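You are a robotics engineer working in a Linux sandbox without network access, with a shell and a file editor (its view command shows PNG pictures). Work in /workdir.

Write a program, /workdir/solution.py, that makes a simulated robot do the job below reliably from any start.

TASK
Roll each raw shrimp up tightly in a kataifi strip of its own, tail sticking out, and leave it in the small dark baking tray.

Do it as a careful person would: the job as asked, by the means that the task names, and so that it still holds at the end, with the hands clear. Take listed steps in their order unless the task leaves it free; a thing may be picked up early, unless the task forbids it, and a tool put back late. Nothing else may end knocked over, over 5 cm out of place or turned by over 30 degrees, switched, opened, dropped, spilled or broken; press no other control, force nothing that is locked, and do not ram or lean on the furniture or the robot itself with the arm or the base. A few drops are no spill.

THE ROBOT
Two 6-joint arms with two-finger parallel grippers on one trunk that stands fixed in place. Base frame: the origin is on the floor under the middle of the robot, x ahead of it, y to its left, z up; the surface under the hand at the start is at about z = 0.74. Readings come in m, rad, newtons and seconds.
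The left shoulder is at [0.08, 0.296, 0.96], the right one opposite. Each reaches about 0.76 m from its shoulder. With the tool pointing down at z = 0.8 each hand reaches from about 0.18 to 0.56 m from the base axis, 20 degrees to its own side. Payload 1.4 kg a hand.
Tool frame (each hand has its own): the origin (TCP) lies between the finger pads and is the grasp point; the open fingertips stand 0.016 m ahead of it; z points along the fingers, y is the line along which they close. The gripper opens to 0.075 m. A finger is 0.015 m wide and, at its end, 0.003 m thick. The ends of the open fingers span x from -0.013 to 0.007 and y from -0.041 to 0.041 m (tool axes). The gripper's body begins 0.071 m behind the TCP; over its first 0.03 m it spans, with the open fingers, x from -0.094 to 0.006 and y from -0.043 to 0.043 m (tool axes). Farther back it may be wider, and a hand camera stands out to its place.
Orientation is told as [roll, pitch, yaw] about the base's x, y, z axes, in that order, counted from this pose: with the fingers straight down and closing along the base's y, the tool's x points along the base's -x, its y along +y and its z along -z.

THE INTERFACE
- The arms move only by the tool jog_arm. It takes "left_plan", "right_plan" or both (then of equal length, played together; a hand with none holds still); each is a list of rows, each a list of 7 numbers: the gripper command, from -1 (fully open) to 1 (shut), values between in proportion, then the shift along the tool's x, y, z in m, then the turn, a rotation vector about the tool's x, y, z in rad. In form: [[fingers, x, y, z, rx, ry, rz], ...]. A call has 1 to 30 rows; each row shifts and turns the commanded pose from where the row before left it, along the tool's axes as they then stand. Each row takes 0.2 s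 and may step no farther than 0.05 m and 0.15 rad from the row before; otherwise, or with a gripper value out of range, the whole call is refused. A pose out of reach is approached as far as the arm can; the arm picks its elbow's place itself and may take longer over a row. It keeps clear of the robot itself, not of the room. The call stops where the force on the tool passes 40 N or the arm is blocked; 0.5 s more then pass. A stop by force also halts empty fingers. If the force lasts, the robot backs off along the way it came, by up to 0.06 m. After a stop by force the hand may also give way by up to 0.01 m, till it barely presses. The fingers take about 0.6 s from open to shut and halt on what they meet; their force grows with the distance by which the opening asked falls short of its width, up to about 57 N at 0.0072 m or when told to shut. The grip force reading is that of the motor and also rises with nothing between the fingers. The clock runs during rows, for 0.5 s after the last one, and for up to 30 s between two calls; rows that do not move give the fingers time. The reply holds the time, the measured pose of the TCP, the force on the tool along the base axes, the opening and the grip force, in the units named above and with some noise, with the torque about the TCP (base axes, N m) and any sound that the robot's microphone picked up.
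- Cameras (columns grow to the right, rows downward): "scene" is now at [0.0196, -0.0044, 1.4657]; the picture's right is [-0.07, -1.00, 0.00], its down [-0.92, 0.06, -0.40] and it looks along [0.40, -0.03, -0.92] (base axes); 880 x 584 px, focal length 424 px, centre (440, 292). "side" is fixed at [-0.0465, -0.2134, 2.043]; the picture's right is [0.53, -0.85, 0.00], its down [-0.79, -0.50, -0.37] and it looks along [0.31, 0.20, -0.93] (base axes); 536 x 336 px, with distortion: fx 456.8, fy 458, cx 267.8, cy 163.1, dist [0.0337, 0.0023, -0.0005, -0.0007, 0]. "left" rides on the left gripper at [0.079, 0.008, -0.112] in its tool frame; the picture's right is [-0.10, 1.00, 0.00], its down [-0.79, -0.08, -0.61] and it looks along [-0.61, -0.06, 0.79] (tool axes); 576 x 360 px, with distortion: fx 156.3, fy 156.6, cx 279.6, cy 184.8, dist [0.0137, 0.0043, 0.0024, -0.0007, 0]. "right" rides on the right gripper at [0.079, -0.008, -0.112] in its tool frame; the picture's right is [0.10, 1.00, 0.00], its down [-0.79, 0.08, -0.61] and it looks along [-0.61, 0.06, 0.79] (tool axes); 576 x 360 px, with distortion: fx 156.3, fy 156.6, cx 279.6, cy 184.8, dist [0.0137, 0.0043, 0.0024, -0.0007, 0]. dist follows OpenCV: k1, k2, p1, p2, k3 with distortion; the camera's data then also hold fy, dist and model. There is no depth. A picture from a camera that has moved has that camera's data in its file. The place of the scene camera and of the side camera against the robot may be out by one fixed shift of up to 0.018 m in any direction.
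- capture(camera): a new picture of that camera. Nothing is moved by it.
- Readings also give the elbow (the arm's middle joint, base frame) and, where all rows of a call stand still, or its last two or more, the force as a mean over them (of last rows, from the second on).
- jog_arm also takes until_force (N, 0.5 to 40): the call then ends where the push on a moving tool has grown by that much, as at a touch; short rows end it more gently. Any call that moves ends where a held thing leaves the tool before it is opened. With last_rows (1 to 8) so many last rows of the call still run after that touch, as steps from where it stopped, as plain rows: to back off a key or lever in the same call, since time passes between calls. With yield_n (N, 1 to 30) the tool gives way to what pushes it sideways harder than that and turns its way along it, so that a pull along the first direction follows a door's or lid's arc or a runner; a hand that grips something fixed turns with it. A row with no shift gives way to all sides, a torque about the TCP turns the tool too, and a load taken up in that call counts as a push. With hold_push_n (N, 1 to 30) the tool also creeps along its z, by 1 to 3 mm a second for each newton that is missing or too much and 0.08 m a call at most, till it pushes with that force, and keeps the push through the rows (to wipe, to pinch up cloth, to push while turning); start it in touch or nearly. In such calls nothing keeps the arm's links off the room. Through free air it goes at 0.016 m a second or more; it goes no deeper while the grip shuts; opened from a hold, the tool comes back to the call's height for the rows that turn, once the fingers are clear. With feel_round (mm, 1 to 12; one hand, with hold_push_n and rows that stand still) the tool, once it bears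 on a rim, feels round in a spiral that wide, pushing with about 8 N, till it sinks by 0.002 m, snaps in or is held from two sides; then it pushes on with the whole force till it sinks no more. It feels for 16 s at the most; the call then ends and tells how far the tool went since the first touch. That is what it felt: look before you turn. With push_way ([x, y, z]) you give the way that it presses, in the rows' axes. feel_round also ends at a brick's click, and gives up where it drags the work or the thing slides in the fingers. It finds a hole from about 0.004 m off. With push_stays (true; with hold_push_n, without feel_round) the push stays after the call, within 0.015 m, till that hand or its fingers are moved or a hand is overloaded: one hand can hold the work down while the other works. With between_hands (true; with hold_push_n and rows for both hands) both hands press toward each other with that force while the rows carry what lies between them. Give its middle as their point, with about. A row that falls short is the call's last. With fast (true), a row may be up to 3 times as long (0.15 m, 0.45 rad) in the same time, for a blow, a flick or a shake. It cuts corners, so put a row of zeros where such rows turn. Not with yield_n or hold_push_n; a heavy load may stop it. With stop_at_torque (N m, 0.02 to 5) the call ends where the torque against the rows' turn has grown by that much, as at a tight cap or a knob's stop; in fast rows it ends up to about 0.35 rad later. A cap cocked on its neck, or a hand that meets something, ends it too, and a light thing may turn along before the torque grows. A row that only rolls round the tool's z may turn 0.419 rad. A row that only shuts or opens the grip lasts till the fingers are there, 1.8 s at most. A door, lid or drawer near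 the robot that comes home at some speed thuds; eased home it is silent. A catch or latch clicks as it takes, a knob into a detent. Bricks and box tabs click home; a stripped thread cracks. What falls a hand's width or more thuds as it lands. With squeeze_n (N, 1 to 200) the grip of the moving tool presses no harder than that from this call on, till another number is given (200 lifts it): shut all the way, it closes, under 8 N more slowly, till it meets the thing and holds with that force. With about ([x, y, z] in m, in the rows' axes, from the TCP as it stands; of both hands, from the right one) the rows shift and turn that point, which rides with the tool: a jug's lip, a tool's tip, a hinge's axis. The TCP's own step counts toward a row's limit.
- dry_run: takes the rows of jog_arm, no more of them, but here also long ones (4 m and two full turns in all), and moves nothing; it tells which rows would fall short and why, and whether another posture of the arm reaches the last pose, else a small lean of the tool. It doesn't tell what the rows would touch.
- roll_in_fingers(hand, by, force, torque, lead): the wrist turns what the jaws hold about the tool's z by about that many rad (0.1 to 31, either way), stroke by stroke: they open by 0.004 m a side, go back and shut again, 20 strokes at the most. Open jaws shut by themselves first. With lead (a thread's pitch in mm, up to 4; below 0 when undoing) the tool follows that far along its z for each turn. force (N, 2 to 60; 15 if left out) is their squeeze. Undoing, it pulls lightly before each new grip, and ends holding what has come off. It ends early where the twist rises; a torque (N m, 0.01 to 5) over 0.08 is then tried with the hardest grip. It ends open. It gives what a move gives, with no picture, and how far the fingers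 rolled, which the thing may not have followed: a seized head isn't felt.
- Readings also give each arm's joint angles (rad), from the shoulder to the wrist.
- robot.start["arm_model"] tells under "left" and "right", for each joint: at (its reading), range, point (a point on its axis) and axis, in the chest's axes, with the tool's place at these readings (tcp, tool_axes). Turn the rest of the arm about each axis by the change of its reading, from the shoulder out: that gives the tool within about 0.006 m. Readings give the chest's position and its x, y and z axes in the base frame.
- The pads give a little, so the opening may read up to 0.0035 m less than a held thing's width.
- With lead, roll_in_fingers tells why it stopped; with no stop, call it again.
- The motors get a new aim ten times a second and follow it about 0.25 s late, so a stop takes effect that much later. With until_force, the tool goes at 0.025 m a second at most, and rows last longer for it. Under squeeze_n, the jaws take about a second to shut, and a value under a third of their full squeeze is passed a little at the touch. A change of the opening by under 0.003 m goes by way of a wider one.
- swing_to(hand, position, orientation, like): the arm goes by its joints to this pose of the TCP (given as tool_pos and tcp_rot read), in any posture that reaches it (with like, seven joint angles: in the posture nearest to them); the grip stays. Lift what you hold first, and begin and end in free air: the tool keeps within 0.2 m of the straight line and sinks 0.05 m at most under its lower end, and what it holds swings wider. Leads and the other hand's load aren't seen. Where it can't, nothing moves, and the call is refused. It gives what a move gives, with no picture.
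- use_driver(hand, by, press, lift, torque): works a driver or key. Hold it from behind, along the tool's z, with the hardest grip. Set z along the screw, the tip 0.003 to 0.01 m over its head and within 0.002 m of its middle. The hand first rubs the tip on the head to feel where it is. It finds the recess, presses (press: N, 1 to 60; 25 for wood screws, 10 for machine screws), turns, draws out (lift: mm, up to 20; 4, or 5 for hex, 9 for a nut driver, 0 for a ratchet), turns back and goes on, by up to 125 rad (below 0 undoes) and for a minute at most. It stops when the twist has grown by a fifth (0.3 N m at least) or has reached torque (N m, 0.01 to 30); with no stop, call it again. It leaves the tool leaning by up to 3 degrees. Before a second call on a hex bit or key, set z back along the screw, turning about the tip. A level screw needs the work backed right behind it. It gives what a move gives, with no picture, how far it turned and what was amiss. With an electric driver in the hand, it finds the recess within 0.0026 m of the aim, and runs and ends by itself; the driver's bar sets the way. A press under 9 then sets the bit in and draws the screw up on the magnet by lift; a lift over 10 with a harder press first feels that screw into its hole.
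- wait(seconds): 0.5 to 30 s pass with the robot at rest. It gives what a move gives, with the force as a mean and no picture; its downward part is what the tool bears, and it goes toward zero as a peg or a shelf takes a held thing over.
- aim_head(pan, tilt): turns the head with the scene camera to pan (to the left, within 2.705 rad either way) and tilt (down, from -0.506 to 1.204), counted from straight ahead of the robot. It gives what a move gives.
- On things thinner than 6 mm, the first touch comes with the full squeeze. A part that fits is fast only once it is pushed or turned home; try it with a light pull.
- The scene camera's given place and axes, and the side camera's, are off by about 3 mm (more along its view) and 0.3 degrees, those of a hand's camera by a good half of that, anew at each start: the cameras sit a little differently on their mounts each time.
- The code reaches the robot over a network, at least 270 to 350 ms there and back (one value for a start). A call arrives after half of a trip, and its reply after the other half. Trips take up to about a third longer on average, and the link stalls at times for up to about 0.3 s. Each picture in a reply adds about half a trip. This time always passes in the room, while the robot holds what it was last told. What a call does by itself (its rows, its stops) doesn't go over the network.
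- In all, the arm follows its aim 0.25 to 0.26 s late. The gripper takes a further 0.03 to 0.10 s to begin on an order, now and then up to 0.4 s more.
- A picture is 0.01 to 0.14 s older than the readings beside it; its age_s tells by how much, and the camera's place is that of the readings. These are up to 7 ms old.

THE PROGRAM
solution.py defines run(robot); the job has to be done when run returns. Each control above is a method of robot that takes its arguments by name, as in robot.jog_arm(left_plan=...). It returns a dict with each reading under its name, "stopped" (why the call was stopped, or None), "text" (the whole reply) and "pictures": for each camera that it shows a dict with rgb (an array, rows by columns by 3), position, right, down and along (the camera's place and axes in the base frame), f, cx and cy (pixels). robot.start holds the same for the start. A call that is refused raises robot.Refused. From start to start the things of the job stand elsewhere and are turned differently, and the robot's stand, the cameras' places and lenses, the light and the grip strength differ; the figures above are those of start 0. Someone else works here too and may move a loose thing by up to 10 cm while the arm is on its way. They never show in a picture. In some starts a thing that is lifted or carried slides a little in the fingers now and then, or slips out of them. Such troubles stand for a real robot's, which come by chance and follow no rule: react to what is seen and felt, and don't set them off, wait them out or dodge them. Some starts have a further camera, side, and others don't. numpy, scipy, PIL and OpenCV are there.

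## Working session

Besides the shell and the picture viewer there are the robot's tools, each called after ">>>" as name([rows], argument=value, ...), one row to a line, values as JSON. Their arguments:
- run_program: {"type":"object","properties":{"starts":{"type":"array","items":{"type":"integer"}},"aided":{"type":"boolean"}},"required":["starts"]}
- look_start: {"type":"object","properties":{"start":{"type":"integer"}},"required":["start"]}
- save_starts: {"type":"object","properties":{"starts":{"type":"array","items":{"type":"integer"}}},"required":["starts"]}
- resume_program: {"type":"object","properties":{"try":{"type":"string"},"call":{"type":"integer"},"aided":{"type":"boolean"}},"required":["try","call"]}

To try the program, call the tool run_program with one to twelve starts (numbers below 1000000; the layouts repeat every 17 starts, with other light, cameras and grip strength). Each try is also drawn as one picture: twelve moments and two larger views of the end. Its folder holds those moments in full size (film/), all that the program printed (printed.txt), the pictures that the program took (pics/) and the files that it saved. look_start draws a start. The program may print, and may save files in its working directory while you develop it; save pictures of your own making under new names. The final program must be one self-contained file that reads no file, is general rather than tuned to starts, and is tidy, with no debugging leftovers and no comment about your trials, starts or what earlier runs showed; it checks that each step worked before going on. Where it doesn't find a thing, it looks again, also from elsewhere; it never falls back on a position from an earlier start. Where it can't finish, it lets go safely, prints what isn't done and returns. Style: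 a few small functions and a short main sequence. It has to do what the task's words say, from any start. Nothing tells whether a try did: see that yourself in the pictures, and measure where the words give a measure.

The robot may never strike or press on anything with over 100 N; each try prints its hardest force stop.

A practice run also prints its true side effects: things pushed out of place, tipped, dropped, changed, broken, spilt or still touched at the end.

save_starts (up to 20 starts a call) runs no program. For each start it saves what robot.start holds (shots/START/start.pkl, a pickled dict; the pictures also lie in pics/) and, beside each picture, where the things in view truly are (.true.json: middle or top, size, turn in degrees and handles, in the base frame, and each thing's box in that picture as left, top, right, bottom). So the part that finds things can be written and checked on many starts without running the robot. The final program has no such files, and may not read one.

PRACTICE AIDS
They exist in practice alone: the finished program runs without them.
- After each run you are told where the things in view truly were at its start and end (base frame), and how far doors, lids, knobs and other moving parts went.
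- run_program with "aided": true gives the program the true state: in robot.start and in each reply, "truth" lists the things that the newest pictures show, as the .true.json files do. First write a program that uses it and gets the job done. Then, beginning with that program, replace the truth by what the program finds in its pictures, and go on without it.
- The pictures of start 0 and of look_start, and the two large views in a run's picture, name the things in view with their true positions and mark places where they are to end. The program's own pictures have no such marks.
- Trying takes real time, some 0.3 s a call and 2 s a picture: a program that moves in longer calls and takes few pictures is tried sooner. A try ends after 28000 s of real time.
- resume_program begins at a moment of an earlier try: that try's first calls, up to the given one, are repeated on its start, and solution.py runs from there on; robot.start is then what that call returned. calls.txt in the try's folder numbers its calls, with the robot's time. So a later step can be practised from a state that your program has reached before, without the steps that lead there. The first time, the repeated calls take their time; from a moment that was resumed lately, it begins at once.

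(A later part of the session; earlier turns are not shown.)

```bash
cd /workdir/dev; sed -n 1,330p p3_roll.py
```

```text
# ---------------------------------------------------------------- getting ready

class Lane(Frame):
    """A line on the board or in the tray along which a roll runs."""

    def sense(self, arm):
        """Which way round this arm's hand closes along the lane."""
        return 1 if np.sin(self.yaw + arm.side * np.pi / 4) > 0 else -1

    def hand(self, arm, along=0.0, up=0.0, tilt=0.0, depth=0.0, across=0.0, lean=LEANS[0]):
        """Pose of a hand that closes along the lane, tilted forward, with its fingertips depth past the point."""
        sense = self.sense(arm)
        point = self.at(along - depth * np.sin(tilt), across, up - depth * np.cos(tilt))
        return pose(point, wrapped(self.yaw - sense * np.pi / 2), sense * tilt, lean)

    def back_finger(self, arm, along, up, tilt, opening, lean=LEANS[0]):
        """The same, told by the tip of the finger that trails."""
        return self.hand(arm, along + opening / 2 * np.cos(tilt), up - opening / 2 * np.sin(tilt), tilt, lean=lean)


class Bench:
    """Both arms, the head camera, and the board as it was last seen."""

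    def __init__(self, robot):
        self.robot, self.board = robot, None
        self.left, self.right = Arm(robot, "left"), Arm(robot, "right")

    def park(self, *arms):
        """Lift these hands and put them aside, out of the head camera's view of the work."""
        for arm in arms:
            beside = arm.side * self.board.point[1] + 0.34 if self.board else 0
            aside = pose([0.31, arm.side * max(0.30, beside), 0.98], 0)
            if arm.place[2] < BOARD_Z + 0.05:
                arm.move(raised(arm.place, 0.04), free=True)
            if not np.allclose(arm.place, aside, atol=0.02):
                arm.travel(aside)

    def other(self, arm):
        return self.right if arm is self.left else self.left

    def easiest(self, poses, what, leans=LEANS):
        """The arm and the lean that suit these poses best; they are a function of the arm."""
        def ease(choice):
            return choice[1].ease(*leaning(poses(choice[1]), choice[0]))

        nearer = self.left if poses(self.left)[0][1] > 0 else self.right
        lean, arm = max(product(leans, (nearer, self.other(nearer))), key=ease)
        if not ease((lean, arm)):
            raise Stuck(what + " is out of reach")
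        return arm, lean

    def survey(self, find, trouble):
        """What find makes of a picture of the whole counter; the head turns for further looks if need be."""
        self.park(self.right, self.left)
        for pan, tilt in HEAD_TURNS:
            self.robot.aim_head(pan=pan, tilt=tilt)
            view = View(self.robot.capture(camera="scene")["pictures"]["scene"])
            board = find_board(view)
            self.board = board or self.board
            if found := board and find(view, board):
                return found
        raise Stuck(trouble)


def need(found, trouble):
    if found is None:
        raise Stuck(trouble)
    return found


def calibrate(arm, board, strips):
    """Learn the arm's errors from close views of the board's outline and a touch on it. False if too little fits."""
    arm.error[:], arm.sightings, fitting = 0, [], 0
    for up, tilt, least in ((0.11, 0, 0), (0.05, 20, 15), (0.05, -35, 0), (0.04, 0, 0)):
        for lean in rad(np.arange(least, 40, 5)):
            point = board.at(0, arm.side * (0.135 - 0.076 * np.cos(lean) - 0.128 * np.sin(lean)))
            point[0] = max(board.point[0] - 0.115, np.clip(board.point[0], 0.30, 0.36)) - 0.1 * np.sin(rad(min(tilt, 0)))
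            place = Lane(point, board.yaw).hand(arm, 0, up, rad(tilt), lean=lean)
            if arm.reaches(place):
                arm.travel(place, 0.02)
                fitting += arm.learn_from(arm.look(), board)
                break
    arm.white = strip_white(arm.sightings[0][1], strips)
    spot = Lane(board.at(np.clip(0.37 - board.point[0], -0.09, 0.04)), board.yaw).hand(arm)
    spot[5] = need(arm.least_lean(spot), "the board is out of reach")
    arm.move(raised(spot, 0.04), free=True)
    too_high = arm.feel(spot) - BOARD_Z
    arm.error[8] -= too_high
    arm.place[2] -= too_high
    note('cal', arm.name, fitting, np.degrees(arm.error[:6]).round(1), (arm.error[6:9] * 1000).round(1), 'high %.1f' % (1000 * too_high), arm.white.round(2)) #DBG
    return fitting > 200 and abs(too_high) < 0.012


def get_ready(bench):
    """Calibrate both arms on the board. Returns True."""
    def both_strips(view, board):
        return strips if len(strips := find_strips(view, board)) == 2 else None

    strips = bench.survey(both_strips, "the two strips are not to be seen")
    for _ in range(3):
        board, good = bench.board, True
        for arm in (bench.left, bench.right):
            good &= calibrate(arm, board, strips)
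            bench.park(arm)
        strips = bench.survey(both_strips, "the two strips are not to be seen")
        if good and np.abs(board_corners(board) - board_corners(bench.board)).max() < 0.006:
            break
    else:
        raise Stuck("the hands' cameras do not agree with the board")
    return True


# ---------------------------------------------------------------- taking a strip by its end

def scoop_end(arm, lane, edge, lean):
    """Pinch the end that overhangs the board from below, this far along it."""
    opening = 0.02 / np.sin(-SCOOP_TILT)
    finger = partial(lane.back_finger, arm, tilt=SCOOP_TILT, lean=lean)
    arm.move(finger(-0.007, 0.01, opening=opening), opening=opening, free=True)
    arm.move(*[finger(along, up, opening=opening) for along, up in ((-0.007, -0.008), (edge, -0.008), (edge, 0.005))], step=0.004)
    widths = np.linspace(opening, PINCH, 8)
    arm.move(*[finger(edge, 0.005 + 0.1 * (opening - width), opening=width) for width in widths], opening=widths)


def pinch_end(arm, lane, press, lean):
    """Pinch up the end that lies flat on the board."""
    opening = 0.022
    finger = partial(lane.back_finger, arm, tilt=PINCH_TILT, lean=lean)
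    arm.move(finger(-0.008, 0.02, opening=opening), opening=opening, free=True)
    floor = arm.feel(finger(-0.008, 0.0, opening=opening)) - lane.point[2] - press
    note('pinch floor %.1f' % (1000 * floor)) #DBG
    widths = np.linspace(opening, PINCH, 7)
    arm.move(*[finger(0.014 - width, floor + 0.0075 * np.sin(lean), opening=width) for width in widths], opening=widths)


def overhang_of(board, lane):
    return box_outline(BOARD_SIZE, *board.local(lane.point)[:2])


def take_end(arm, board, lane, attempt, lean):
    """Look closely at the strip's end and pinch it. Returns its lane, or None if the fingers are empty."""
    scoop = overhang_of(board, lane) > 0
    arm.travel(lane.hand(arm, 0.01, 0.05, SCOOP_TILT if scoop else PINCH_TILT, lean=lean), OPEN)
    lane = need(arm.seek(find_end, lane), "the strip's end is not to be seen")
    if scoop:
        lane.held = min(overhang_of(board, lane) - 0.005, V('edge', 0.007) + 0.002 * attempt)
        scoop_end(arm, lane, lane.held, lean)
    else:
        lane.held = 0.011
        pinch_end(arm, lane, 0.0007 * attempt, lean)
    if arm.width > PINCH + 0.0003:
        return lane
    arm.move(raised(arm.place, 0.03), opening=0.02)


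def draw_near(bench, near, by):
    """Take the strip by its near end and draw it so far toward the robot."""
    arm, lean = bench.easiest(lambda arm: [near.hand(arm, 0, 0, SCOOP_TILT)], "the strip's near end", np.sort(LEANS)[1:])
    for attempt in range(4):
        if end := take_end(arm, bench.board, near, attempt, lean):
            goals = [end.hand(arm, 0.025 - by, 0.06, tilt, lean=lean) for tilt in (SCOOP_TILT, rad(-20), 0)]
            goal = max(goals, key=arm.ease)
            note('draw', arm.name, 'by %.0f W%.1f' % (1000 * by, 1000 * arm.width), np.degrees(goal[3:]).round()) #DBG
            arm.move(end.hand(arm, 0.01, 0.035, SCOOP_TILT, lean=lean), goal, step=0.01, thin=True)
            arm.grip(0.03)
            arm.move(raised(goal, 0.05), free=True)
            return
    raise Stuck("the strip's near end cannot be taken")


def ready_strip(bench):
    """The lane from the far end of the rightmost strip, which is first drawn near if that end lies too far off."""
    strip = bench.survey(find_strips, "no strip is to be seen")[0]
    yaw = wrapped(strip.yaw, np.pi)
    near, far = (Lane(strip.point - way * STRIP_LENGTH / 2 * heading(yaw), yaw + (way < 0) * np.pi) for way in (1, -1))
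    by = min(far.point[0] - EASY_END, bench.board.local(far.point)[0] + BOARD_SIZE[0] / 2 - FLAP - 0.032)
    if by < 0.03 or not any(arm.reaches(near.hand(arm, 0, 0, SCOOP_TILT, lean=rad(5))) for arm in (bench.left, bench.right)):
        return far
    if not V('draw', 1): return near #DBG
    draw_near(bench, near, by)
    lane = bench.survey(lambda view, _: find_end(view, Lane(far.at(by / 2), far.yaw), by / 2 + 0.03), "the strip's end is not to be seen")
    note('drawn', (far.local(lane.point)[:2] * 1000).round()) #DBG
    return lane


# ---------------------------------------------------------------- laying a shrimp on its strip

def on_board(point):
    return point[2] > BOARD_Z - 0.005


def grasp_pose(arm, shrimp, leans):
    """The most upright pose across this shrimp that the arm reaches, or None."""
    def strain(place):
        return 1.5 * abs(place[4]) + abs(place[5] - LEANS[0]) - 0.07 * np.cos(place[3] - arm.place[3])

    places = [pose(shrimp.point, wrapped(shrimp.yaw + flip), tilt, lean)
              for flip, tilt, lean in product((0, np.pi), rad(np.arange(-40, 41, 10)), leans)]
    return next((place for place in sorted(places, key=strain) if arm.reaches(place, raised(place, 0.07))), None)


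def pick_shrimp(arm, shrimp, leans, swing, opening):
    """Look closely at the shrimp and lift it. Returns the hand's lean and the shrimp's heading against it, or None."""
    for look in range(5):
        if shrimp is None or (place := grasp_pose(arm, shrimp, leans)) is None:
            return None
        if look and np.linalg.norm((place - arm.place)[:2]) < 0.015 and np.cos(place[3] - arm.place[3]) > 0.9:
            break
        arm.travel(raised(place, 0.06), OPEN)
        shrimp = find_shrimp(arm.look(), shrimp, swing)
    else:
        return None
    arm.move(raised(place, 0.035), opening=opening, free=True)
    if on_board(place):
        place[2] = BOARD_Z + STRIP_THICK / 2
        arm.move(raised(place, arm.corner(place) + 0.015), free=True)
    else:
        place[2] = arm.feel(place)
    note('pick', arm.name, np.degrees(place[3:]).round(), 'floor %.1f' % (1000 * (place[2] - shrimp.point[2])), end=' ') #DBG
    if place[2] < shrimp.point[2] + 0.013:
        arm.move(raised(place, max(GRIP_HEIGHT, arm.corner(place) + 0.002)), step=0.005)
        arm.grip(0, GENTLE)
        note('z%.1f w%.1f' % (1000 * (arm.true_place(arm.joints)[2] - place[2]), 1000 * arm.width), end=' ') #DBG
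    arm.move(raised(place, 0.07), step=0.015)
    note('w%.1f' % (1000 * arm.width)) #DBG
    by_the_tail = arm.width < 0.0185
    return (place[5], shrimp.yaw - place[3] + np.pi * by_the_tail) if arm.holds() else None


def put_shrimp(arm, place):
    """Let the held shrimp go just over the surface under this pose. False if it was lost on the way."""
    place = raised(place, GRIP_HEIGHT + 0.0035)
    arm.travel(raised(place, 0.045))
    if not arm.holds():
        return False
    arm.move(raised(place, 0.012), free=True)
    arm.move(place, step=0.004)
    tell_put(arm, place) #DBG
    let_go(arm, raised(place, 0.025), raised(place, 0.05), opening=OPEN)
    tell_put(arm, place, '\n') #DBG
    return True


def let_go(arm, *places, opening):
    """Open a little, draw the fingers off what they held, then open wide on the way to the last pose."""
    narrow = arm.width + 0.008
    arm.grip(narrow)
    arm.move(*places, opening=[narrow, opening], step=[0.008, 0.02], swing=0.14, free=True)


def spare_spot(arm, layer, board, lean):
    """A pose on the board in which one arm can leave a shrimp for the other, or for another grip."""
    places = [pose(board.at(along, across), board.yaw, 0, lean) for across in (0.0, 0.115) for along in (-0.06, -0.03, 0.0, 0.03)]
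    place = max(places, key=lambda place: min(arm.ease(place), max(map(layer.ease, leaning([place], LEANS[0]) + leaning([place], LEANS[2])))))
    return need(place if arm.reaches(place) else None, "no spot on the board is within reach")


def well_laid(lane, shrimp):
    along, across, _ = lane.local(shrimp.point)
    return abs(along - V('flap', FLAP) - 0.001) < 0.0045 and abs(across) < 0.007 and abs(np.cos(shrimp.yaw - lane.yaw)) < 0.14


def lay_shrimp(bench, lane, shrimp=None):
    """Lay a shrimp across the strip, a flap's length from its end. Returns the lane and the shrimp as they then lie."""
    def across_strip(arm, lean=LEANS[0]):
        return [lane.hand(arm, V('flap', FLAP), STRIP_THICK + up, lean=lean) for up in (0, 0.06)]

    missed = []
    for attempt in range(12):
        layer, swing = bench.easiest(across_strip, "the strip")[0], 45 if shrimp else 90
        if shrimp is None:
            shrimps = bench.survey(find_bare_shrimps, "no shrimp is to be seen")
            shrimp = max(shrimps, key=lambda one: one[0] + 0.15 * on_board(one[1].point)
                         - 0.06 * sum(np.linalg.norm(one[1].point - spot) < 0.03 for spot in missed))[1]
        arm = layer if on_board(shrimp.point) else bench.left
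        direct = [lean for lean in ANY_LEANS[ANY_LEANS < rad(26)] if arm.ease(*across_strip(arm, lean)) > rad(35)]
        leans = ANY_LEANS if grasp_pose(arm, shrimp, direct) is None else direct
        bench.park(bench.other(arm))
        missed.append(shrimp.point)
        grip, shrimp = pick_shrimp(arm, shrimp, leans, swing, (0.038, 0.032)[attempt % 2]), None
        if grip is None:
            continue
        lean, twist = grip
        place = across_strip(arm, lean)[0] if lean in direct else spare_spot(arm, layer, bench.board, lean)
        if arm.place[0] > place[0]:        # come back first, clear of what stands behind the board
            arm.move(np.r_[place[0], arm.place[1:]], step=0.03, free=True)
        if not put_shrimp(arm, place):
            continue
        view = arm.look()
        shrimp = find_shrimp(view, Frame(place[:3], place[3] + twist), 45)
        if lean in direct:
            lane = find_end(view, lane) or lane
            tell(arm, lane, 'laid %s' % (shrimp and (lane.local(shrimp.point)[:2] * 1000).round())) #DBG
            if shrimp and well_laid(lane, shrimp):
                return lane, shrimp
    raise Stuck("the shrimp will not lie across its strip")


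# ---------------------------------------------------------------- folding the flap over it

def flap_path(arm, lane, held, along, last=FOLD_TILT, lean=0.0, slant=0.0):
    """Poses that carry the pinched end up over the shrimp, which lies this far along the strip, and at this slant.

    They end before the strip would be creased outward at the fingertips."""
    radius, path = SHRIMP_RADIUS + STRIP_THICK / 2, []
    angles = np.linspace(rad(25), np.clip(rad(105) + last, rad(120), rad(135)), 11)
    for angle, tilt in zip(angles, np.r_[PINCH_TILT, np.linspace(PINCH_TILT, last, 10)]):
        free = along - held - radius * angle - V('taut', 0.002)
        ahead = along - radius * np.sin(angle) - free * np.cos(angle)
        path.append(lane.hand(arm, ahead, radius * (1 - np.cos(angle)) + free * np.sin(angle) + 0.003,
                              tilt, 0, slant * (ahead - held), lean))
    return path


def wipe_path(arm, roll, last=FOLD_TILT, lean=0.0):
    """Poses in which the trailing finger strokes the flap down the shrimp's front, with the openings WIPE_OPENINGS."""
    path = ((0.014, 0.032, 25), (0.017, 0.021, 10), (0.0175, 0.011, 10), (0.024, 0.018, 10), (0.024, 0.04, 10))
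    if V('wipe', 0): path = ((-0.006, 0.038, 20), (0.0, 0.030, 15), (0.011, 0.0265, 10), (0.0165, 0.019, 10), *path[2:]) #DBG
    return [roll.back_finger(arm, along, up, rad(tilt), opening, lean) for (along, up, tilt), opening in zip(path, wipe_openings())]


def wipe_openings():
    return (0.04,) * 3 + (0.03,) * 4 if V('wipe', 0) else WIPE_OPENINGS


def fold_flap(bench, lane, shrimp):
    """Fold the strip's end over the shrimp. Returns a lane that starts under the shrimp, or None if that has moved."""
    first = SCOOP_TILT if overhang_of(bench.board, lane) > 0 else PINCH_TILT
```

```bash
cd /workdir/dev; sed -n 330,620p p3_roll.py
```

```text
    first = SCOOP_TILT if overhang_of(bench.board, lane) > 0 else PINCH_TILT

    def poses(arm, last=FOLD_TILT):
        return [lane.hand(arm, 0, 0, first), *flap_path(arm, lane, 0.01, FLAP, last)[::-3], *wipe_path(arm, Lane(lane.at(FLAP), lane.yaw), last)[:3]]

    last = next((last for last in rad([40, 30, 20, 10, 0]) if first == PINCH_TILT or any(arm.ease(*leaning(poses(arm, last), lean)) > rad(42) for arm in (bench.left, bench.right) for lean in rad([5, 10]))), 0) #DBG
    arm, lean = bench.easiest(partial(poses, last=last), "the strip's end", np.sort(LEANS)[1:])
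    bench.park(bench.other(arm))
    along, slant = lane.local(shrimp.point)[0], wrapped(shrimp.yaw - lane.yaw - np.pi / 2, np.pi)
    for attempt in range(5):
        arm.travel(lane.hand(arm, 0.01, 0.05, first, lean=lean), OPEN)
        seen = arm.seek(find_shrimp, shrimp, 30)
        note('again', seen and (shrimp.local(seen.point)[:2] * 1000).round(), seen and np.degrees(wrapped(seen.yaw - shrimp.yaw)).round()) #DBG
        if seen is None or np.linalg.norm(shrimp.local(seen.point)[:2]) > 0.02 or np.cos(seen.yaw - shrimp.yaw) < 0.97:
            return None
        if (taken := take_end(arm, bench.board, lane, attempt, lean)) is None:
            continue
        lane, held = taken, taken.held + (first < PINCH_TILT) * V('slack', 0.003)
        tell(arm, lane, 'held %s %d %d over0 W%.1f' % (arm.name, round(np.degrees(first)), round(np.degrees(lean)), 1000 * arm.width)) #DBG
        arm.move(*flap_path(arm, lane, held, along, last, lean, slant), step=0.008, swing=0.1, thin=True)
        tell(arm, lane, 'wrapped %d W%.1f S%d' % (round(np.degrees(last)), 1000 * arm.width, round(np.degrees(slant)))) #DBG
        arm.grip(0.012)
        roll = Lane(lane.at(along), lane.yaw + slant)
        arm.move(*wipe_path(arm, roll, last, lean), opening=wipe_openings(), step=0.005, swing=0.1)
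        arm.move(roll.hand(arm, 0, 0.06, lean=lean), opening=OPEN, swing=0.12, free=True)
        tell(arm, lane, 'folded') #DBG
        side_view(arm, roll, 'fold') #DBG
        seen = arm.seek(find_roll, roll, FOLD_RADIUS)
        if seen and roll.local(seen.point)[0] > -0.025:
            return seen
    raise Stuck("the strip's end cannot be folded over the shrimp")


# ---------------------------------------------------------------- carrying and winding

def pinch_sleeve(hand, arm, tilt):
    """Push the slack out of the fold from behind, then close on the shrimp in it. Returns the roll's radius, or None."""
    def finger(along, up, opening):
        return hand(along + opening / 2 * np.cos(tilt), up - opening / 2 * np.sin(tilt), tilt)

    low = max(FOLD_RADIUS - V('depth', CARRY_DEPTH) + FOLD_RADIUS * np.sin(tilt), 0.003)
    arm.move(finger(-0.024, 0.045, 0.056), opening=0.056, free=True)
    arm.move(finger(-0.024, low + 0.006, 0.056), finger(-0.022, low, 0.056), finger(-0.011, low, 0.048), finger(-0.011, low, 0.033),
             opening=[0.056, 0.056, 0.048, 0.033], step=[0.008, 0.003, 0.003, 0.003])
    return arm.width / 2 + 0.001 if arm.grip(0, GENTLE) > 0.02 else None


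def carry_legs(arm, roll, goal, tilts, lean, aside=0.0):
    """Poses that take a roll, lift it till its loose end hangs, bring it over the goal, and lay that end out."""
    start, end = partial(roll.hand, arm, lean=lean), partial(goal.hand, arm, lean=lean)
    loose = STRIP_LENGTH - FLAP
    return ([start(-0.03, 0, tilts[0]), start(-0.03, 0.06, tilts[0]), start(0.02, 0.05, tilts[0])],
            [start(0.03, loose + 0.025, tilts[1])],
            [end(loose + 0.03, loose + 0.04, tilts[2], across=aside)],
            [end(0.055, 0.045, tilts[3], across=aside / 4), end(0.014, 0.025, tilts[3]), end(0, 0.013, tilts[3])])


def plan_carry(arm, roll, goal, last_tilts):
    """The tilts for the four legs and the lean with which the arm best carries this roll, or None."""
    for least, lean in product(rad([42, 1]), LEANS):
        tilts = []
        for leg, choices in enumerate((*CARRY_TILTS, last_tilts)):
            easy = (tilt for tilt in rad(choices) if arm.ease(*carry_legs(arm, roll, goal, [tilt] * 4, lean)[leg]) > least)
            tilts.append(next(easy, None))
            if tilts[-1] is None:
                break
        else:
            return tilts, lean


def carry_roll(arm, roll, goal, tail_side, last_tilts):
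    """Take the folded shrimp by its sleeve and set it down at the start of the goal lane, with its loose end laid out."""
    goal = Lane(goal.at(across=tail_side * TAILWARD), goal.yaw)
    tilts, lean = need(plan_carry(arm, roll, goal, last_tilts), "the roll cannot be carried within reach")
    behind = roll.hand(arm, -0.03, 0, tilts[0], lean=lean)
    arm.travel(raised(behind, 0.06), 0.004)
    roll.point[2] = arm.feel(behind)
    note('carry', arm.name, np.degrees([*tilts, lean]).round(), 'floor %.1f' % (1000 * (roll.point[2] - BOARD_Z))) #DBG
    arm.move(raised(behind, 0.045))
    for _ in range(4):
        arm.move(roll.hand(arm, 0, 0.06, tilts[0], lean=lean), opening=OPEN, free=True)
        roll = need(arm.seek(find_roll, roll, FOLD_RADIUS), "the folded shrimp is not to be seen")
        roll.point = roll.at(across=tail_side * TAILWARD)
        taking, lifting, hanging, laying = carry_legs(arm, roll, goal, tilts, lean, tail_side * V('aside', 0.01))
        radius = pinch_sleeve(partial(roll.hand, arm, lean=lean), arm, tilts[0])
        tell(arm, roll, 'pinched') #DBG
        if radius and arm.move(taking[-1], *lifting) and arm.holds():
            break
        arm.grip(0.04)
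    else:
        raise Stuck("the folded shrimp cannot be lifted")
    arm.travel(*hanging)
    arm.move(*laying[:2], free=True, step=[0.014, 0.01])
    tell(arm, goal, 'over') #DBG
    if not arm.holds():
        raise Stuck("the folded shrimp slipped out of the fingers")
    hand = partial(goal.hand, arm, tilt=tilts[3], lean=lean)
    up = radius + 0.003 + 0.009 * abs(np.sin(tilts[3]))
    arm.move(hand(0.004, up + 0.004, depth=CARRY_DEPTH), hand(0, up, depth=CARRY_DEPTH), step=0.004)
    tell(arm, goal, 'down') #DBG
    let_go(arm, hand(0, up, depth=-0.018), hand(0, radius, depth=-0.035), opening=0.06)
    tell(arm, goal, 'left') #DBG
    side_view(arm, goal, 'left') #DBG


def hand_over(bench, roll, seat, tail_side):
    """Turn the roll with the left hand so that it lies across the board, where the right one can take it to its seat."""
    left, right, board = bench.left, bench.right, bench.board
    yaw = wrapped(roll.yaw + np.pi / 2)
    goals = [Lane(board.at(max(along, 0.33 - board.point[0])) - back * heading(yaw), yaw)
             for along in (-0.06, -0.085) for back in (0.02, 0.05, 0.08, -0.01, -0.04)]

    def strain(goal):
        plans = plan_carry(left, roll, goal, PASSING_TILTS), plan_carry(right, goal, seat, SETTING_TILTS)
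        return np.inf if None in plans else sum(max(lean, LEANS[0]) for _, lean in plans) + plans[1][0][0] - plans[1][0][3]

    goal = min(goals, key=strain)
    bench.park(right)
    carry_roll(left, roll, goal, tail_side, PASSING_TILTS)
    bench.park(left)
    return goal


def wall_lane(tray, yaw, middle):
    """The lane that leaves a side wall of the tray with about this heading and has the tray's middle so far across."""
    yaw = tray.yaw + np.pi / 2 * np.sign(np.sin(yaw - tray.yaw))
    return Lane(Frame(tray.point, yaw).at(-TRAY_INSIDE[1] / 2, -middle), yaw)


def choose_wall(bench, yaw, tail_side, end):
    """A lane from the side wall of the tray that suits the right hand's hold on a roll with this heading, near one end."""
    tray = bench.survey(find_tray, "the tray is not to be seen")
    sense = np.sign(np.sin(yaw - Lane(tray.point, yaw).hand(bench.right)[3]))
    room = TRAY_INSIDE[0] / 2 - 0.012 - (GRIP_TO_TAIL if tail_side * end * sense < 0 else GRIP_TO_HEAD + 0.009)
    middle = sense * max(end * room, NEAREST_LANE - tray.point[0])
    return wall_lane(tray, sense * np.pi / 2, middle), middle


def measure_wall(arm, wall, middle):
    """The lane from the wall as it is seen and felt from close by, or None if the tray is not there."""
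    lean = need(arm.least_lean(wall.hand(arm, 0.04), wall.hand(arm, 0.04, 0.06)), "the tray is out of reach")
    arm.travel(wall.hand(arm, FOLD_RADIUS, FOLD_RADIUS, LOOK_TILT, -0.06, lean=lean), 0.06)
    if (wall := arm.seek(find_wall, wall, middle)) is None:
        return None
    spot = wall.hand(arm, 0.04, lean=lean)
    arm.move(raised(spot, 0.04), opening=0.004, swing=0.12, free=True)
    wall.point[2] = arm.feel(spot)
    note('tray floor %.1f' % (1000 * (wall.point[2] - TRAY_FLOOR_Z))) #DBG
    arm.move(raised(spot, 0.03), wall.hand(arm, FOLD_RADIUS, FOLD_RADIUS, LOOK_TILT, -0.035, lean=lean), opening=0.06, free=True)
    wall = find_wall(arm.look(), wall, middle) or wall
    arm.move(raised(arm.place, 0.03))
    return wall


def ride_over(arm, roll, radius, first, press, lean):
    """Roll forward under the leading fingertip, from this angle off the top, till both fingers can close on the roll.

    Returns how far the roll has run."""
    angles = np.linspace(first, np.pi / 2 + FIRST_TILT, 9)
    runs = radius * (angles - first)
    outs = radius + np.interp(angles, [max(first, 0) + rad(20), angles[-1]], [-press, 0.0035])
    widths = np.maximum(2 * radius * np.sin(angles - FIRST_TILT) + 0.004, 0.012)

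    def finger(angle, run, out, width):
        return roll.back_finger(arm, run + out * np.sin(angle), radius + out * np.cos(angle), FIRST_TILT, -width - 0.003, lean)

    arm.move(raised(finger(first, 0, radius + 0.006, widths[0]), 0.012), opening=widths[0], swing=0.14, free=True)
    arm.move(finger(first, 0, radius + 0.004, widths[0]), *map(finger, angles, runs, outs, widths), opening=[widths[0], *widths], step=0.005)
    return runs[-1]


def stroke(arm, wall, roll, radius, length, press, lean):
    """Roll the roll forward by about this length and bring it back to the wall. Returns its radius as the fingers felt it."""
    turning = length / (radius + 0.002) - np.pi / 2
    first = np.clip(LAST_TILT - turning, rad(V('first', -20)), rad(30))
    last = np.clip(turning + first, rad(20), LAST_TILT)
    hand, across = partial(roll.hand, arm, lean=lean), wall.local(roll.point)[1]
    back = partial(wall.hand, arm, across=across - np.clip(0.3 * across, -0.004, 0.004), lean=lean)
    run = ride_over(arm, roll, radius, first, press, lean)
    tell(arm, roll, '  rode %.0f' % (1000 * run)) #DBG
    if arm.grip(0, GENTLE) < 0.02:
        note('MISSED %.0f' % (1000 * arm.width)) #DBG
        let_go(arm, hand(run, radius, FIRST_TILT, -0.022), back(radius, radius, LOOK_TILT, -0.035), opening=0.06)
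        return radius
    radius, tilts = arm.width / 2 + 0.001, np.linspace(FIRST_TILT, last, 8)
    rolling = [hand(run + radius * (tilt - FIRST_TILT), radius + up, tilt, -0.001) for tilt, up in zip(tilts, np.linspace(0, 0.002, 8))]
    along = radius + V('gap', WALL_GAP)
    arm.move(*rolling[1:], raised(rolling[-1], 0.004), back(along, radius + 0.006, last, -0.001), back(along, radius + 0.0015, last, -0.001),
             step=0.006, swing=0.2)
    tell(arm, wall, '  back') #DBG
    let_go(arm, back(along, radius, last, -0.022), back(along, radius, LOOK_TILT, -0.035), opening=0.06)
    return radius


def look_in_tray(bench, wall, middle, across, radius, lean):
    """The lane from the wall and the roll as they now lie. The roll is sought at the wall first, then farther out."""
    arm = bench.right
    for _ in range(3):
        for along, back in ((radius, 0.035), (0.05, 0.055), (0.09, 0.055), (radius, 0.065)):
            arm.move(wall.hand(arm, along, radius, LOOK_TILT, -back, across, lean), opening=0.06, free=True)
            view = arm.look()
            if (seen := find_wall(view, wall, middle)) is None:
                continue
            Lane.moved = wall.local(seen.point)[0] #DBG
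            wall = Lane(seen.point, wall.yaw + 0.5 * (seen.yaw - wall.yaw))
            if roll := find_roll(view, Lane(wall.at(along, across), wall.yaw), radius):
                return wall, roll
        floor, across = wall.point[2], 0.0
        wall = wall_lane(bench.survey(find_tray, "the tray is not to be seen"), wall.yaw, middle)
        wall.point[2] = floor
        arm.travel(wall.hand(arm, 0.04, 0.07, LOOK_TILT, lean=lean))
    raise Stuck("the roll is not to be seen in the tray")


def wind(bench, wall, middle, radius=FOLD_RADIUS, before=STRIP_LENGTH):
    """Roll forward and draw back to the wall, which keeps the roll from unwinding, until no strip is left.

    Returns the wall's lane as it was last seen."""
    arm, across, idle = bench.right, 0.0, 0
    lean = need(arm.least_lean(wall.hand(arm, 0.0, 0.02, FIRST_TILT), wall.hand(arm, 0.015, 0.013, LAST_TILT),
                               wall.hand(arm, 0.06, 0.013, LAST_TILT), leans=np.sort(LEANS)), "the tray is out of reach")
    note('lean %.0f' % np.degrees(lean)) #DBG
    for _ in range(V('cycles', 20)):
        wall, roll = look_in_tray(bench, wall, middle, across, radius, lean)
        tell_cycle(arm, wall, roll, Lane.moved, radius) #DBG
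        if roll.loose < (0.025 if before > 0.033 else 0.033):
            return wall
        before, idle = roll.loose, (idle + 1 if roll.loose > before - 0.006 else 0)
        along, across, _ = wall.local(roll.point)
        roll = Lane(wall.at(max(along + 0.003, radius), across), wall.yaw)
        radius = stroke(arm, wall, roll, radius, before - 0.008 + 0.008 * idle, 0.003 + 0.001 * min(idle, 2), lean)
    raise Stuck("the strip does not wind up")


def roll_up(bench, second):
    """Lay a shrimp on the next strip, fold the strip over it, carry both to the tray and wind the rest of the strip on."""
    lane = ready_strip(bench)
    set_way(bench, lane) #DBG
    for _ in range(4):
        lane, shrimp = lay_shrimp(bench, lane)
        if roll := fold_flap(bench, lane, shrimp):
            break
    else:
        raise Stuck("the shrimp does not stay on its strip")
    tail_side = -np.sign(np.sin(shrimp.yaw - lane.yaw))
    for _ in range(3):
        wall, middle = choose_wall(bench, roll.yaw + second * np.pi / 2, tail_side, 1 if second else -1)
        if wall := measure_wall(bench.right, wall, middle):
            break
    else:
        raise Stuck("the tray is not to be seen from close by")
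    seat = Lane(wall.at(FOLD_RADIUS - 0.001), wall.yaw)
    if second:
        roll = hand_over(bench, roll, seat, tail_side)
    carry_roll(bench.right, roll, seat, tail_side, SETTING_TILTS)
    wall = wind(bench, wall, middle)
    end_view(bench.right, wall) #DBG
    return wall, middle


def check_roll(bench, wall, middle):
    """Look at a finished roll once more, and wind it up again if it has come open."""
    arm = bench.right
    arm.move(raised(arm.place, 0.04), free=True)
    lean = need(arm.least_lean(wall.hand(arm, 0.04, 0.06)), "the tray is out of reach")
    arm.travel(wall.hand(arm, 0.04, 0.07, LOOK_TILT, lean=lean))
    note('check') #DBG
    wind(bench, wall, middle, ROLL_RADIUS, 0.0)


def main(robot):
    bench, finished = Bench(robot), []

    def attempt(what, step, *arguments):
        try:
            return step(*arguments)
        except Stuck as reason:
            print(f"Not done: {what}, since {reason}")
            note("STUCK", reason) #DBG
            for arm in (bench.right, bench.left):
                arm.grip(0.05)

    if attempt("both rolls", get_ready, bench):
        for second in (0, 1):
            if second not in V('rolls', (0, 1)): continue #DBG
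            finished.append(attempt(f"roll {second + 1}", roll_up, bench, second))
    if len(finished) == 2 and finished[0]:
        attempt("roll 1", check_roll, bench, *finished[0])
    bench.park(bench.right, bench.left)
    bench.survey(find_tray, '') #DBG
```

```bash
cd /workdir/dev; cat dbg.py; cat b.sh; cat wall2.py; cat ed.py; cat stub.py
```

```text
import pickle, builtins, os, re
np.set_printoptions(precision=4, suppress=True, linewidth=200)
_LOG=open('log.txt','w'); _N=[0]
def note(*a,**k): builtins.print(*a,file=_LOG,**k); _LOG.flush()
def start_no():
    m=re.search(r'start(\d+)',os.getcwd()); return int(m.group(1)) if m else None
VAR={}
def V(name,default): return VAR.get(name,default)
class Spy:
    def __init__(s,r): s.r=r; s.start=r.start; s.Refused=r.Refused; s.truth=r.start.get('truth'); s.t=0; s.fake=getattr(r,'is_fake',None) is True if type(r).__name__=='Fake' else False
    def __getattr__(s,n):
        def f(**k):
            rep=getattr(s.r,n)(**k)
            if rep.get('truth') is not None: s.truth=rep['truth']
            s.t=rep.get('time_s',s.t); return rep
        return f
def things(robot,name):
    t=robot.truth or []; t=t['things'] if isinstance(t,dict) else t
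    return [x for x in t if name in x['name'] and ('centre' in x or 'top' in x)]
def run(robot):
    try: SPY[0]=Spy(robot); main(SPY[0])
    except Exception:
        import traceback; note(traceback.format_exc()); builtins.print('EXC')
def keep(robot,tag,view,near=None,got=None,**more):
    if robot.fake: return
    _N[0]+=1; d=dict(view.__dict__); d['rgb']=view.rgb.astype(np.uint8)
    pickle.dump(dict(view=d,truth=robot.truth,near=near and (near.point,near.yaw),got=got,t=robot.t,**more),open('d%03d_%s.pkl'%(_N[0],tag),'wb'))
def grip_point(t): return np.array(t['centre'])+0.021*heading(rad(t['yaw']))
def strip_ends(t): c=np.array(t['own_corners']); return np.array([c[:2].mean(0),c[2:].mean(0)])
WAY={1:1,-1:1}
def way_of(ln): return WAY[1]
def roll_now(robot,ln):
    t=min(things(robot,'raw'),key=lambda t:np.linalg.norm(grip_point(t)-ln.at(0.03))); c=grip_point(t)
    k=min((strip_ends(s)[::way_of(ln)] for s in things(robot,'strip')),key=lambda k:np.linalg.norm(k[0]-c))
    return ln.local(c),wrapped(rad(t['yaw'])-ln.yaw),t['tilt'],ln.local(k)
def tell(a,ln,tag):
    if a.robot.fake or not a.robot.truth: return note(tag)
    tip=ln.local(a.true_place(a.joints)[:3])*1000
    try: c,y,t,k=roll_now(a.robot,ln)
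    except Exception: return note(tag,'?')
    c=c*1000; k=k*1000; d=k[0]-c
    note('%s w%.0f tip%.0f,%.0f s%.0f,%.0f,%.0f y%d a%.0f r%.0f o%.0f L%.0f,%.0f,%.0f'%(tag,a.width*1000,tip[0],tip[2],*c,np.degrees(wrapped(y-np.pi/2,np.pi)),np.degrees(np.arctan2(-d[0],-d[2]))%360,np.hypot(d[0],d[2]),d[1],k[1,0]-c[0],k[1,1]-c[1],k[1,2]))
def tell_cycle(a,wall,roll,moved,radius):
    s=wall.local(roll.point)*1000; head='c w%+.0f s%.0f,%.0f l%.0f r%.1f'%(1000*moved,s[0],s[1],1000*roll.loose,1000*radius)
    if a.robot.fake or not a.robot.truth: return note(head)
    try:
        t=min(things(a.robot,'raw'),key=lambda t:np.linalg.norm(grip_point(t)-roll.point)); h=heading(rad(t['yaw'])); c=grip_point(t)
        k=min((strip_ends(s)[::way_of(wall)] for s in things(a.robot,'strip')),key=lambda k:np.linalg.norm(k[0]-c)); d=(k[0]-c)@wall.axes; e=(k[1]-c)@wall.axes
        tr=things(a.robot,'tray')[0]; tray=Frame(tr.get('centre',tr.get('top')),wrapped(rad(tr['yaw']+90),np.pi))
        note(head,'T g%.0f z%.0f a%.0f L%.0f,%.0f i%.0f o%.0f y%.0f'%(85-1000*abs(tray.local(c)[1]),1000*(c[2]-0.744),np.degrees(np.arctan2(-d[0],-d[2]))%360,1000*e[0],1000*(k[1,2]-0.744),1000*(k[0]-c)@h,1000*(k[1]-c)@h,np.degrees(np.arcsin(h@wall.axes[:,0]))))
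    except Exception as x: note(head,'?')
def pic(a,tag,at):
    v=a.look(); _N[0]+=1; c=v.pixels(at).round().astype(int); im=v.rgb[max(0,c[1]-45):c[1]+45,c[0]-50:c[0]+50]
    if a.robot.fake or not im.size: return
    im=cv2.resize(im,(300,270),interpolation=cv2.INTER_CUBIC).clip(0,255).astype(np.uint8)
    cv2.putText(im,'%s %s'%(start_no(),tag),(3,14),0,0.5,(0,255,0)); cv2.imwrite('snap%03d.png'%_N[0],im[...,::-1])
def end_view(a,wall):
    a.move(raised(a.place,0.01)); lean=a.least_lean(wall.hand(a,0.015,0.05),leans=rad([35,30,25,20,10]))
    if lean:
        a.move(wall.hand(a,0.015,0.05,lean=lean),opening=0.07,free=True); pic(a,'end',wall.at(0.015,0,0.015))
    note('t%.0f'%a.robot.t)
_feel=Arm.feel
Arm.feel=lambda a,p: (a.move(p),p[2])[1] if a.robot.fake else _feel(a,p)
SPY=[None]
def _dump(tag,f):
    def g(view,*a,**k):
        r=f(view,*a,**k); near=a[0] if a else None
        keep(SPY[0],tag,view,near,None,way=dict(WAY),args=[x for x in a[1:]],arm='',found=(r.point,r.yaw) if isinstance(r,Frame) else None)
        if r is None: note('NONE',tag,_N[0])
        return r
    return g
find_shrimp=_dump('shrimp',find_shrimp); find_end=_dump('end',find_end); find_roll=_dump('roll',find_roll); find_wall=_dump('wall',find_wall); find_board=_dump('scene',find_board)
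def set_way(b,ln):
    if b.robot.fake or not b.robot.truth: return
    k=min((strip_ends(s) for s in things(b.robot,'strip')),key=lambda k:np.linalg.norm(k.mean(0)-ln.at(0.115))); w=1 if np.linalg.norm(k[0]-ln.point)<np.linalg.norm(k[1]-ln.point) else -1
    WAY[1]=w; note('lane',(ln.local(k[::w])*1000).round().tolist(),'t%.0f'%b.robot.t)
def tell_put(a,place,end=' | '):
    if a.robot.fake or not a.robot.truth: return
    try:
        tip=a.true_place(a.joints)[:3]; t=min(things(a.robot,'raw'),key=lambda t:np.linalg.norm(grip_point(t)-tip)); c=grip_point(t)
        k=min((strip_ends(s) for s in things(a.robot,'strip')),key=lambda k:np.linalg.norm(k.mean(0)-tip))
        note('z%.1f F%.0f s%.0f,%.0f,%.1f n%.0f'%(1000*(tip[2]-place[2]),a.reply[a.name+'_wrist_force'][2],*(1000*(c-tip)[:2]),1000*(c[2]-0.762),1000*np.linalg.norm(k[1]-k[0])),end=end)
    except Exception: note('?',end=end)
def side_view(a,ln,tag):
    if not V('views',0): return
    here,op=a.place,a.opening; lean=a.least_lean(ln.hand(a,0.0,0.06),leans=rad([45,40,35,30,25,20]))
    if lean:
        a.move(raised(here,0.015),ln.hand(a,0.0,0.06,lean=lean),opening=0.075,swing=0.14); pic(a,tag,ln.at(0,0,0.015)); a.move(raised(here,0.015),here,opening=op,swing=0.14)
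_CL=open('calls.log','w'); _play=Arm.play
def _logged(a,rows,**o):
    ok=_play(a,rows,**o); p=a.true_place(a.joints)
    builtins.print('%.1f %s n%d'%(a.robot.t,a.name[0],len(rows)),(p[:3]*1000).round(1),np.degrees(p[3:]).round(),'q',np.degrees(a.joints).round(),'F',np.round(a.reply[a.name+'_wrist_force']),'w%.1f'%(1000*a.width),*[((grip_point(t)-p[:3])*1000).round() for t in things(a.robot,'raw') if np.linalg.norm(grip_point(t)-p[:3])<0.13],'' if ok else 'STOP',file=_CL); _CL.flush(); return ok
Arm.play=_logged
_move=Arm.move
def _checked(a,*places,**k):
    ok=_move(a,*places,**k)
    if ok:
        d=a.true_place(a.goal)-places[-1]; d[3]=wrapped(d[3])
        if np.linalg.norm(d[:3])>0.002 or np.abs(d[3:]).max()>0.06: note('FAR %s'%a.name[0],(d[:3]*1000).round(),np.degrees(d[3:]).round())
    return ok
Arm.move=_checked
cd /workdir/dev; cat p0_head.py p1_arm.py $(ls p2_*.py 2>/dev/null) p3_roll.py dbg.py $(echo $1 | tr , ' ') > ../solution.py; shift; [ -n "$1" ] && python3 fake.py "$@"
from ds import *
import ds
from multiprocessing import Pool
cv2.setNumThreads(1)
def new_wall(view, wall, middle, prior=0.0):
    centre = Frame(wall.at(TRAY_INSIDE[1] / 2, middle, TRAY_RIM_Z - TRAY_FLOOR_Z), wall.yaw)
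    points = grid(centre, (-0.15, 0.15), (-0.17, 0.17), 0.001)
    tint = view.tints(points)
    dark = np.clip(-(tint[..., 0] + tint[..., 1]) / 0.25, 0, 1) * (tint[..., 0] > -0.3)
    hidden = ndimage.binary_dilation((tint[...,2] < -2.8) | (ndimage.median_filter(yellowness(tint), 5) > 0.45), iterations=2)
    v=np.float32((2*dark-0.9)*~hidden)
    steps=np.arange(-135,136)*0.001; A,B=np.meshgrid(steps,steps,indexing='ij'); best=[]
    for a in rad(np.arange(-10,10.1,1)):
        body=np.float32(np.clip(0.5-box_outline(TRAY_SIZE[::-1]+0.004,A*np.cos(a)+B*np.sin(a),-A*np.sin(a)+B*np.cos(a))/0.001,0,1))
        s=cv2.filter2D(v,-1,body/body.sum(),borderType=cv2.BORDER_CONSTANT)[115:186,135:206]
        i,j=np.unravel_index(s.argmax(),s.shape); best.append((s.max()-prior*abs(a),a,i+115,j+135))
    s,a,i,j=max(best); tray=Frame(points[i,j],wall.yaw+a)
    return Lane(tray.at(-TRAY_INSIDE[1] / 2, -middle, TRAY_FLOOR_Z - TRAY_RIM_Z), tray.yaw),s
def one(f):
    d=load(f); t=th(d,'tray')
    if not t: return None
    t=t[0]; wall=d['near']; middle=d['args'][0]
    T=wall_lane(Frame([*t.get('centre',t.get('top'))[:2],TRAY_FLOOR_Z],wrapped(rad(t['yaw']+90),np.pi)),wall.yaw,middle)
    def err(w): return [np.nan]*3 if w is None else [*(T.local(w.point)[:2]*1000),np.degrees(wrapped(w.yaw-T.yaw))]
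    n,s=new_wall(d['v'],wall,middle); c=find_wall(d['v'],wall,middle)
    return (d['name'].rsplit('.',1)[0],np.sign(np.sin(wall.yaw))),d['name'],err(d['found'] and Lane(*d['found'])),err(n),s,err(c)
if __name__=='__main__':
    fs=sum((files(p+'_*','wall') for p in sys.argv[1:]),[])
    R=[r for r in Pool(4).map(one,fs) if r]; pickle.dump(R,open('/tmp/w.pkl','wb'))
    for name,k in (('old',2),('new',3),('cur',5)):
        res=[]
        for key in sorted({r[0] for r in R}):
            E=np.array([r[k] for r in R if r[0]==key]); m=np.nanmedian(E,0); res+=[(r[1],np.array(r[k])-m,r[4]) for r in R if r[0]==key]
        E=np.array([r[1] for r in res]); print(name,len(E),'nan',np.isnan(E[:,0]).sum(),'rms',np.sqrt(np.nanmean(E**2,0)),'p90',np.nanpercentile(np.abs(E),90,axis=0),'mean raw',np.nanmean([r[k] for r in R],0))
        print('  ',' '.join('%s%s'%(n,e.round(0)) for n,e,s in res if np.any(np.abs(e)>[3.5,8,3.5]))[:1500])
    print(np.percentile([r[4] for r in R],[0,1,5,50,100])*100)
def sub(f,a,b):
    p=open(f).read(); assert p.count(a)==1,(f,a,p.count(a)); open(f,'w').write(p.replace(a,b))
def between(f,a,b,new):
    p=open(f).read(); i=p.index(a); j=p.index(b,i+1) if b else len(p); open(f,'w').write(p[:i]+new+p[j:])
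def find_board(view):
    bd=things(SPY[0],'board')[0]; return Frame([*bd['centre'][:2],BOARD_Z],wrapped(rad(bd['yaw']+90),np.pi))
_S=[]
def find_strips(view,board):
    if not _S: _S.extend(sorted([Lane([*k.mean(0)[:2],BOARD_Z],np.arctan2(*(k[1]-k[0])[1::-1])) for k in {tuple(strip_ends(s).mean(0).round(2)):strip_ends(s) for s in things(SPY[0],'strip')}.values()],key=lambda s:s.point[1]))
    return list(_S)
_rs=ready_strip
def ready_strip(bench):
    r=_rs(bench); _S.pop(0); return r
def find_tray(view,board):
    t=things(SPY[0],'tray')[0]; return Frame([*t.get('centre',t.get('top'))[:2],TRAY_FLOOR_Z],wrapped(rad(t['yaw']+90),np.pi))
_used=[]
def find_bare_shrimps(view,board):
    c=sorted(things(SPY[0],'raw'),key=lambda t:t['centre'][0])[len(_used)%2:]; _used.append(1)
    return [(0.7,Frame([*grip_point(t)[:2],COUNTER_Z+0.003],rad(t['yaw']))) for t in c]
def find_shrimp(view,near,swing): return near
def find_end(view,lane,reach=0): return Lane(lane.at(max(reach-0.03,0)),lane.yaw)
def find_roll(view,near,radius):
    r=Lane(near.point,near.yaw); _N[0]+=1; r.loose=0.05*(_N[0]%3); r.aside=0; return r
def find_wall(view,wall,middle): return wall
def strip_white(view,strips): return np.zeros(3)
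Arm.learn_from=lambda a,v,b: (a.sightings.append((a.joints,v)),100)[1]
_cal=calibrate
def calibrate(arm,board,strips):
    r=_cal(arm,board,strips); g=np.random.default_rng(int(board.point[0]*1e4)+arm.side+int(os.environ.get('SEED',0)))
    if os.environ.get('SEED'): arm.error[3:6]=rad(g.choice([-6,6],3)); arm.error[6:8]=g.normal(0,0.004,2)
    return r
```

```bash
cd /workdir; cat runs/052_start70/log.txt | cut -c1-150 | tail -48; grep -c "NONE end" runs/05[23]_*/log.txt | grep -v ":0"; grep -h "^c " runs/052_*/log.txt | wc -l; grep -h NONE runs/05[23]_*/log.txt | cut -d' ' -f1-2 | sort | uniq -c
```

```text
again [-6.  0.] -3.0
pinch floor 1.2
held right -5 5 over0 W2.3 w2 tip10,4 s76,9,12 y4 a82 r60 o2 L136,4,-54
wrapped 40 W1.9 S3 w2 tip74,38 s76,9,13 y3 a202 r28 o11 L135,4,-54
folded w75 tip63,60 s76,9,12 y3 a238 r14 o10 L135,4,-54
tray floor 0.1
carry left [ -5.   0. -35. -10.  25.] floor 0.2
pinched w24 tip5,6 s14,4,12 y0 a241 r11 o10 L134,-2,-54
over w24 tip15,24 s22,-3,18 y9 a208 r20 o5 L159,-20,18
down w22 tip4,15 s11,3,13 y-8 a257 r11 o17 L141,-86,-16
left w60 tip-6,50 s14,1,13 y3 a258 r9 o18 L138,-83,-17
carry right [-15. -15. -35.  42.  15.] floor 2.4
pinched w24 tip4,8 s12,-19,11 y0 a256 r10 o17 L135,-84,-19
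over w24 tip13,26 s25,-19,27 y0 a313 r10 o17 L137,-40,19
down w24 tip-7,18 s6,-19,20 y0 a317 r10 o17 L145,-40,14
left w60 tip23,45 s9,-19,13 y6 a320 r9 o18 L142,-39,14
lean 20
c w-0 s5,5 l111 r13.5 T g20 z13 a321 L143,14 i17 o-56 y-8
  rode 22 w31 tip21,13 s24,-33,12 y3 a33 r9 o20 L127,-38,13
STOP right stopped in row 2 (right hand): the held thing left the tool; the commanded pose is now the []
MISSED 10
c w-14 s29,-16 l122 r13.5 T g37 z12 a315 L111,12 i30 o-23 y2
  rode 22 w31 tip21,13 s28,-8,10 y-4 a45 r7 o34 L92,-28,12
  back w25 tip16,19 s25,-16,18 y-9 a38 r13 o34 L81,-38,5
c w+3 s5,-25 l91 r13.6 T g16 z14 a33 L85,5 i34 o-25 y7
  rode 22 w31 tip20,13 s20,3,18 y-6 a70 r20 o29 L69,-38,5
  back w23 tip16,15 s27,-19,20 y1 a85 r28 o27 L62,-39,5
c w-2 s-1,8 l83 r12.7 T g17 z21 a80 L69,6 i30 o-39 y-1
  rode 20 w30 tip19,17 s45,-22,13 y-26 a92 r45 o25 L28,-48,5
MISSED 0
c w-3 s22,-16 l59 r12.7 T g58 z13 a81 L23,5 i4 o-27 y35
  rode 20 w29 tip20,15 s60,6,11 y-33 a98 r53 o22 L1,-61,5
MISSED 5
c w+1 s36,-35 l47 r12.7 T g78 z11 a100 L5,5 i-7 o-54 y30
  rode 20 w30 tip19,13 s52,23,11 y-31 a100 r28 o16 L-4,-66,5
MISSED 16
c w-1 s56,-51 l29 r12.7 T g79 z10 a100 L-7,4 i-5 o-66 y31
  rode 9 w29 tip7,14 s36,24,11 y-26 a97 r60 o-2 L-3,-80,5
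MISSED 9
c w+1 s50,-47 l40 r12.7 T g68 z11 a94 L-14,5 i-47 o-80 y34
  rode 20 w29 tip21,14 s65,8,10 y-35 a98 r49 o8 L-27,-83,4
MISSED 5
NONE roll 68
c w+1 s78,-63 l18 r12.7 T g54 z10 a97 L-30,5 i-15 o-83 y37
t854
check
lean 0
c w+6 s5,-3 l20 r16.5 T g19 z21 a90 L12,1 i-1 o-21 y-7
146
      4 NONE roll
      1 NONE shrimp
```

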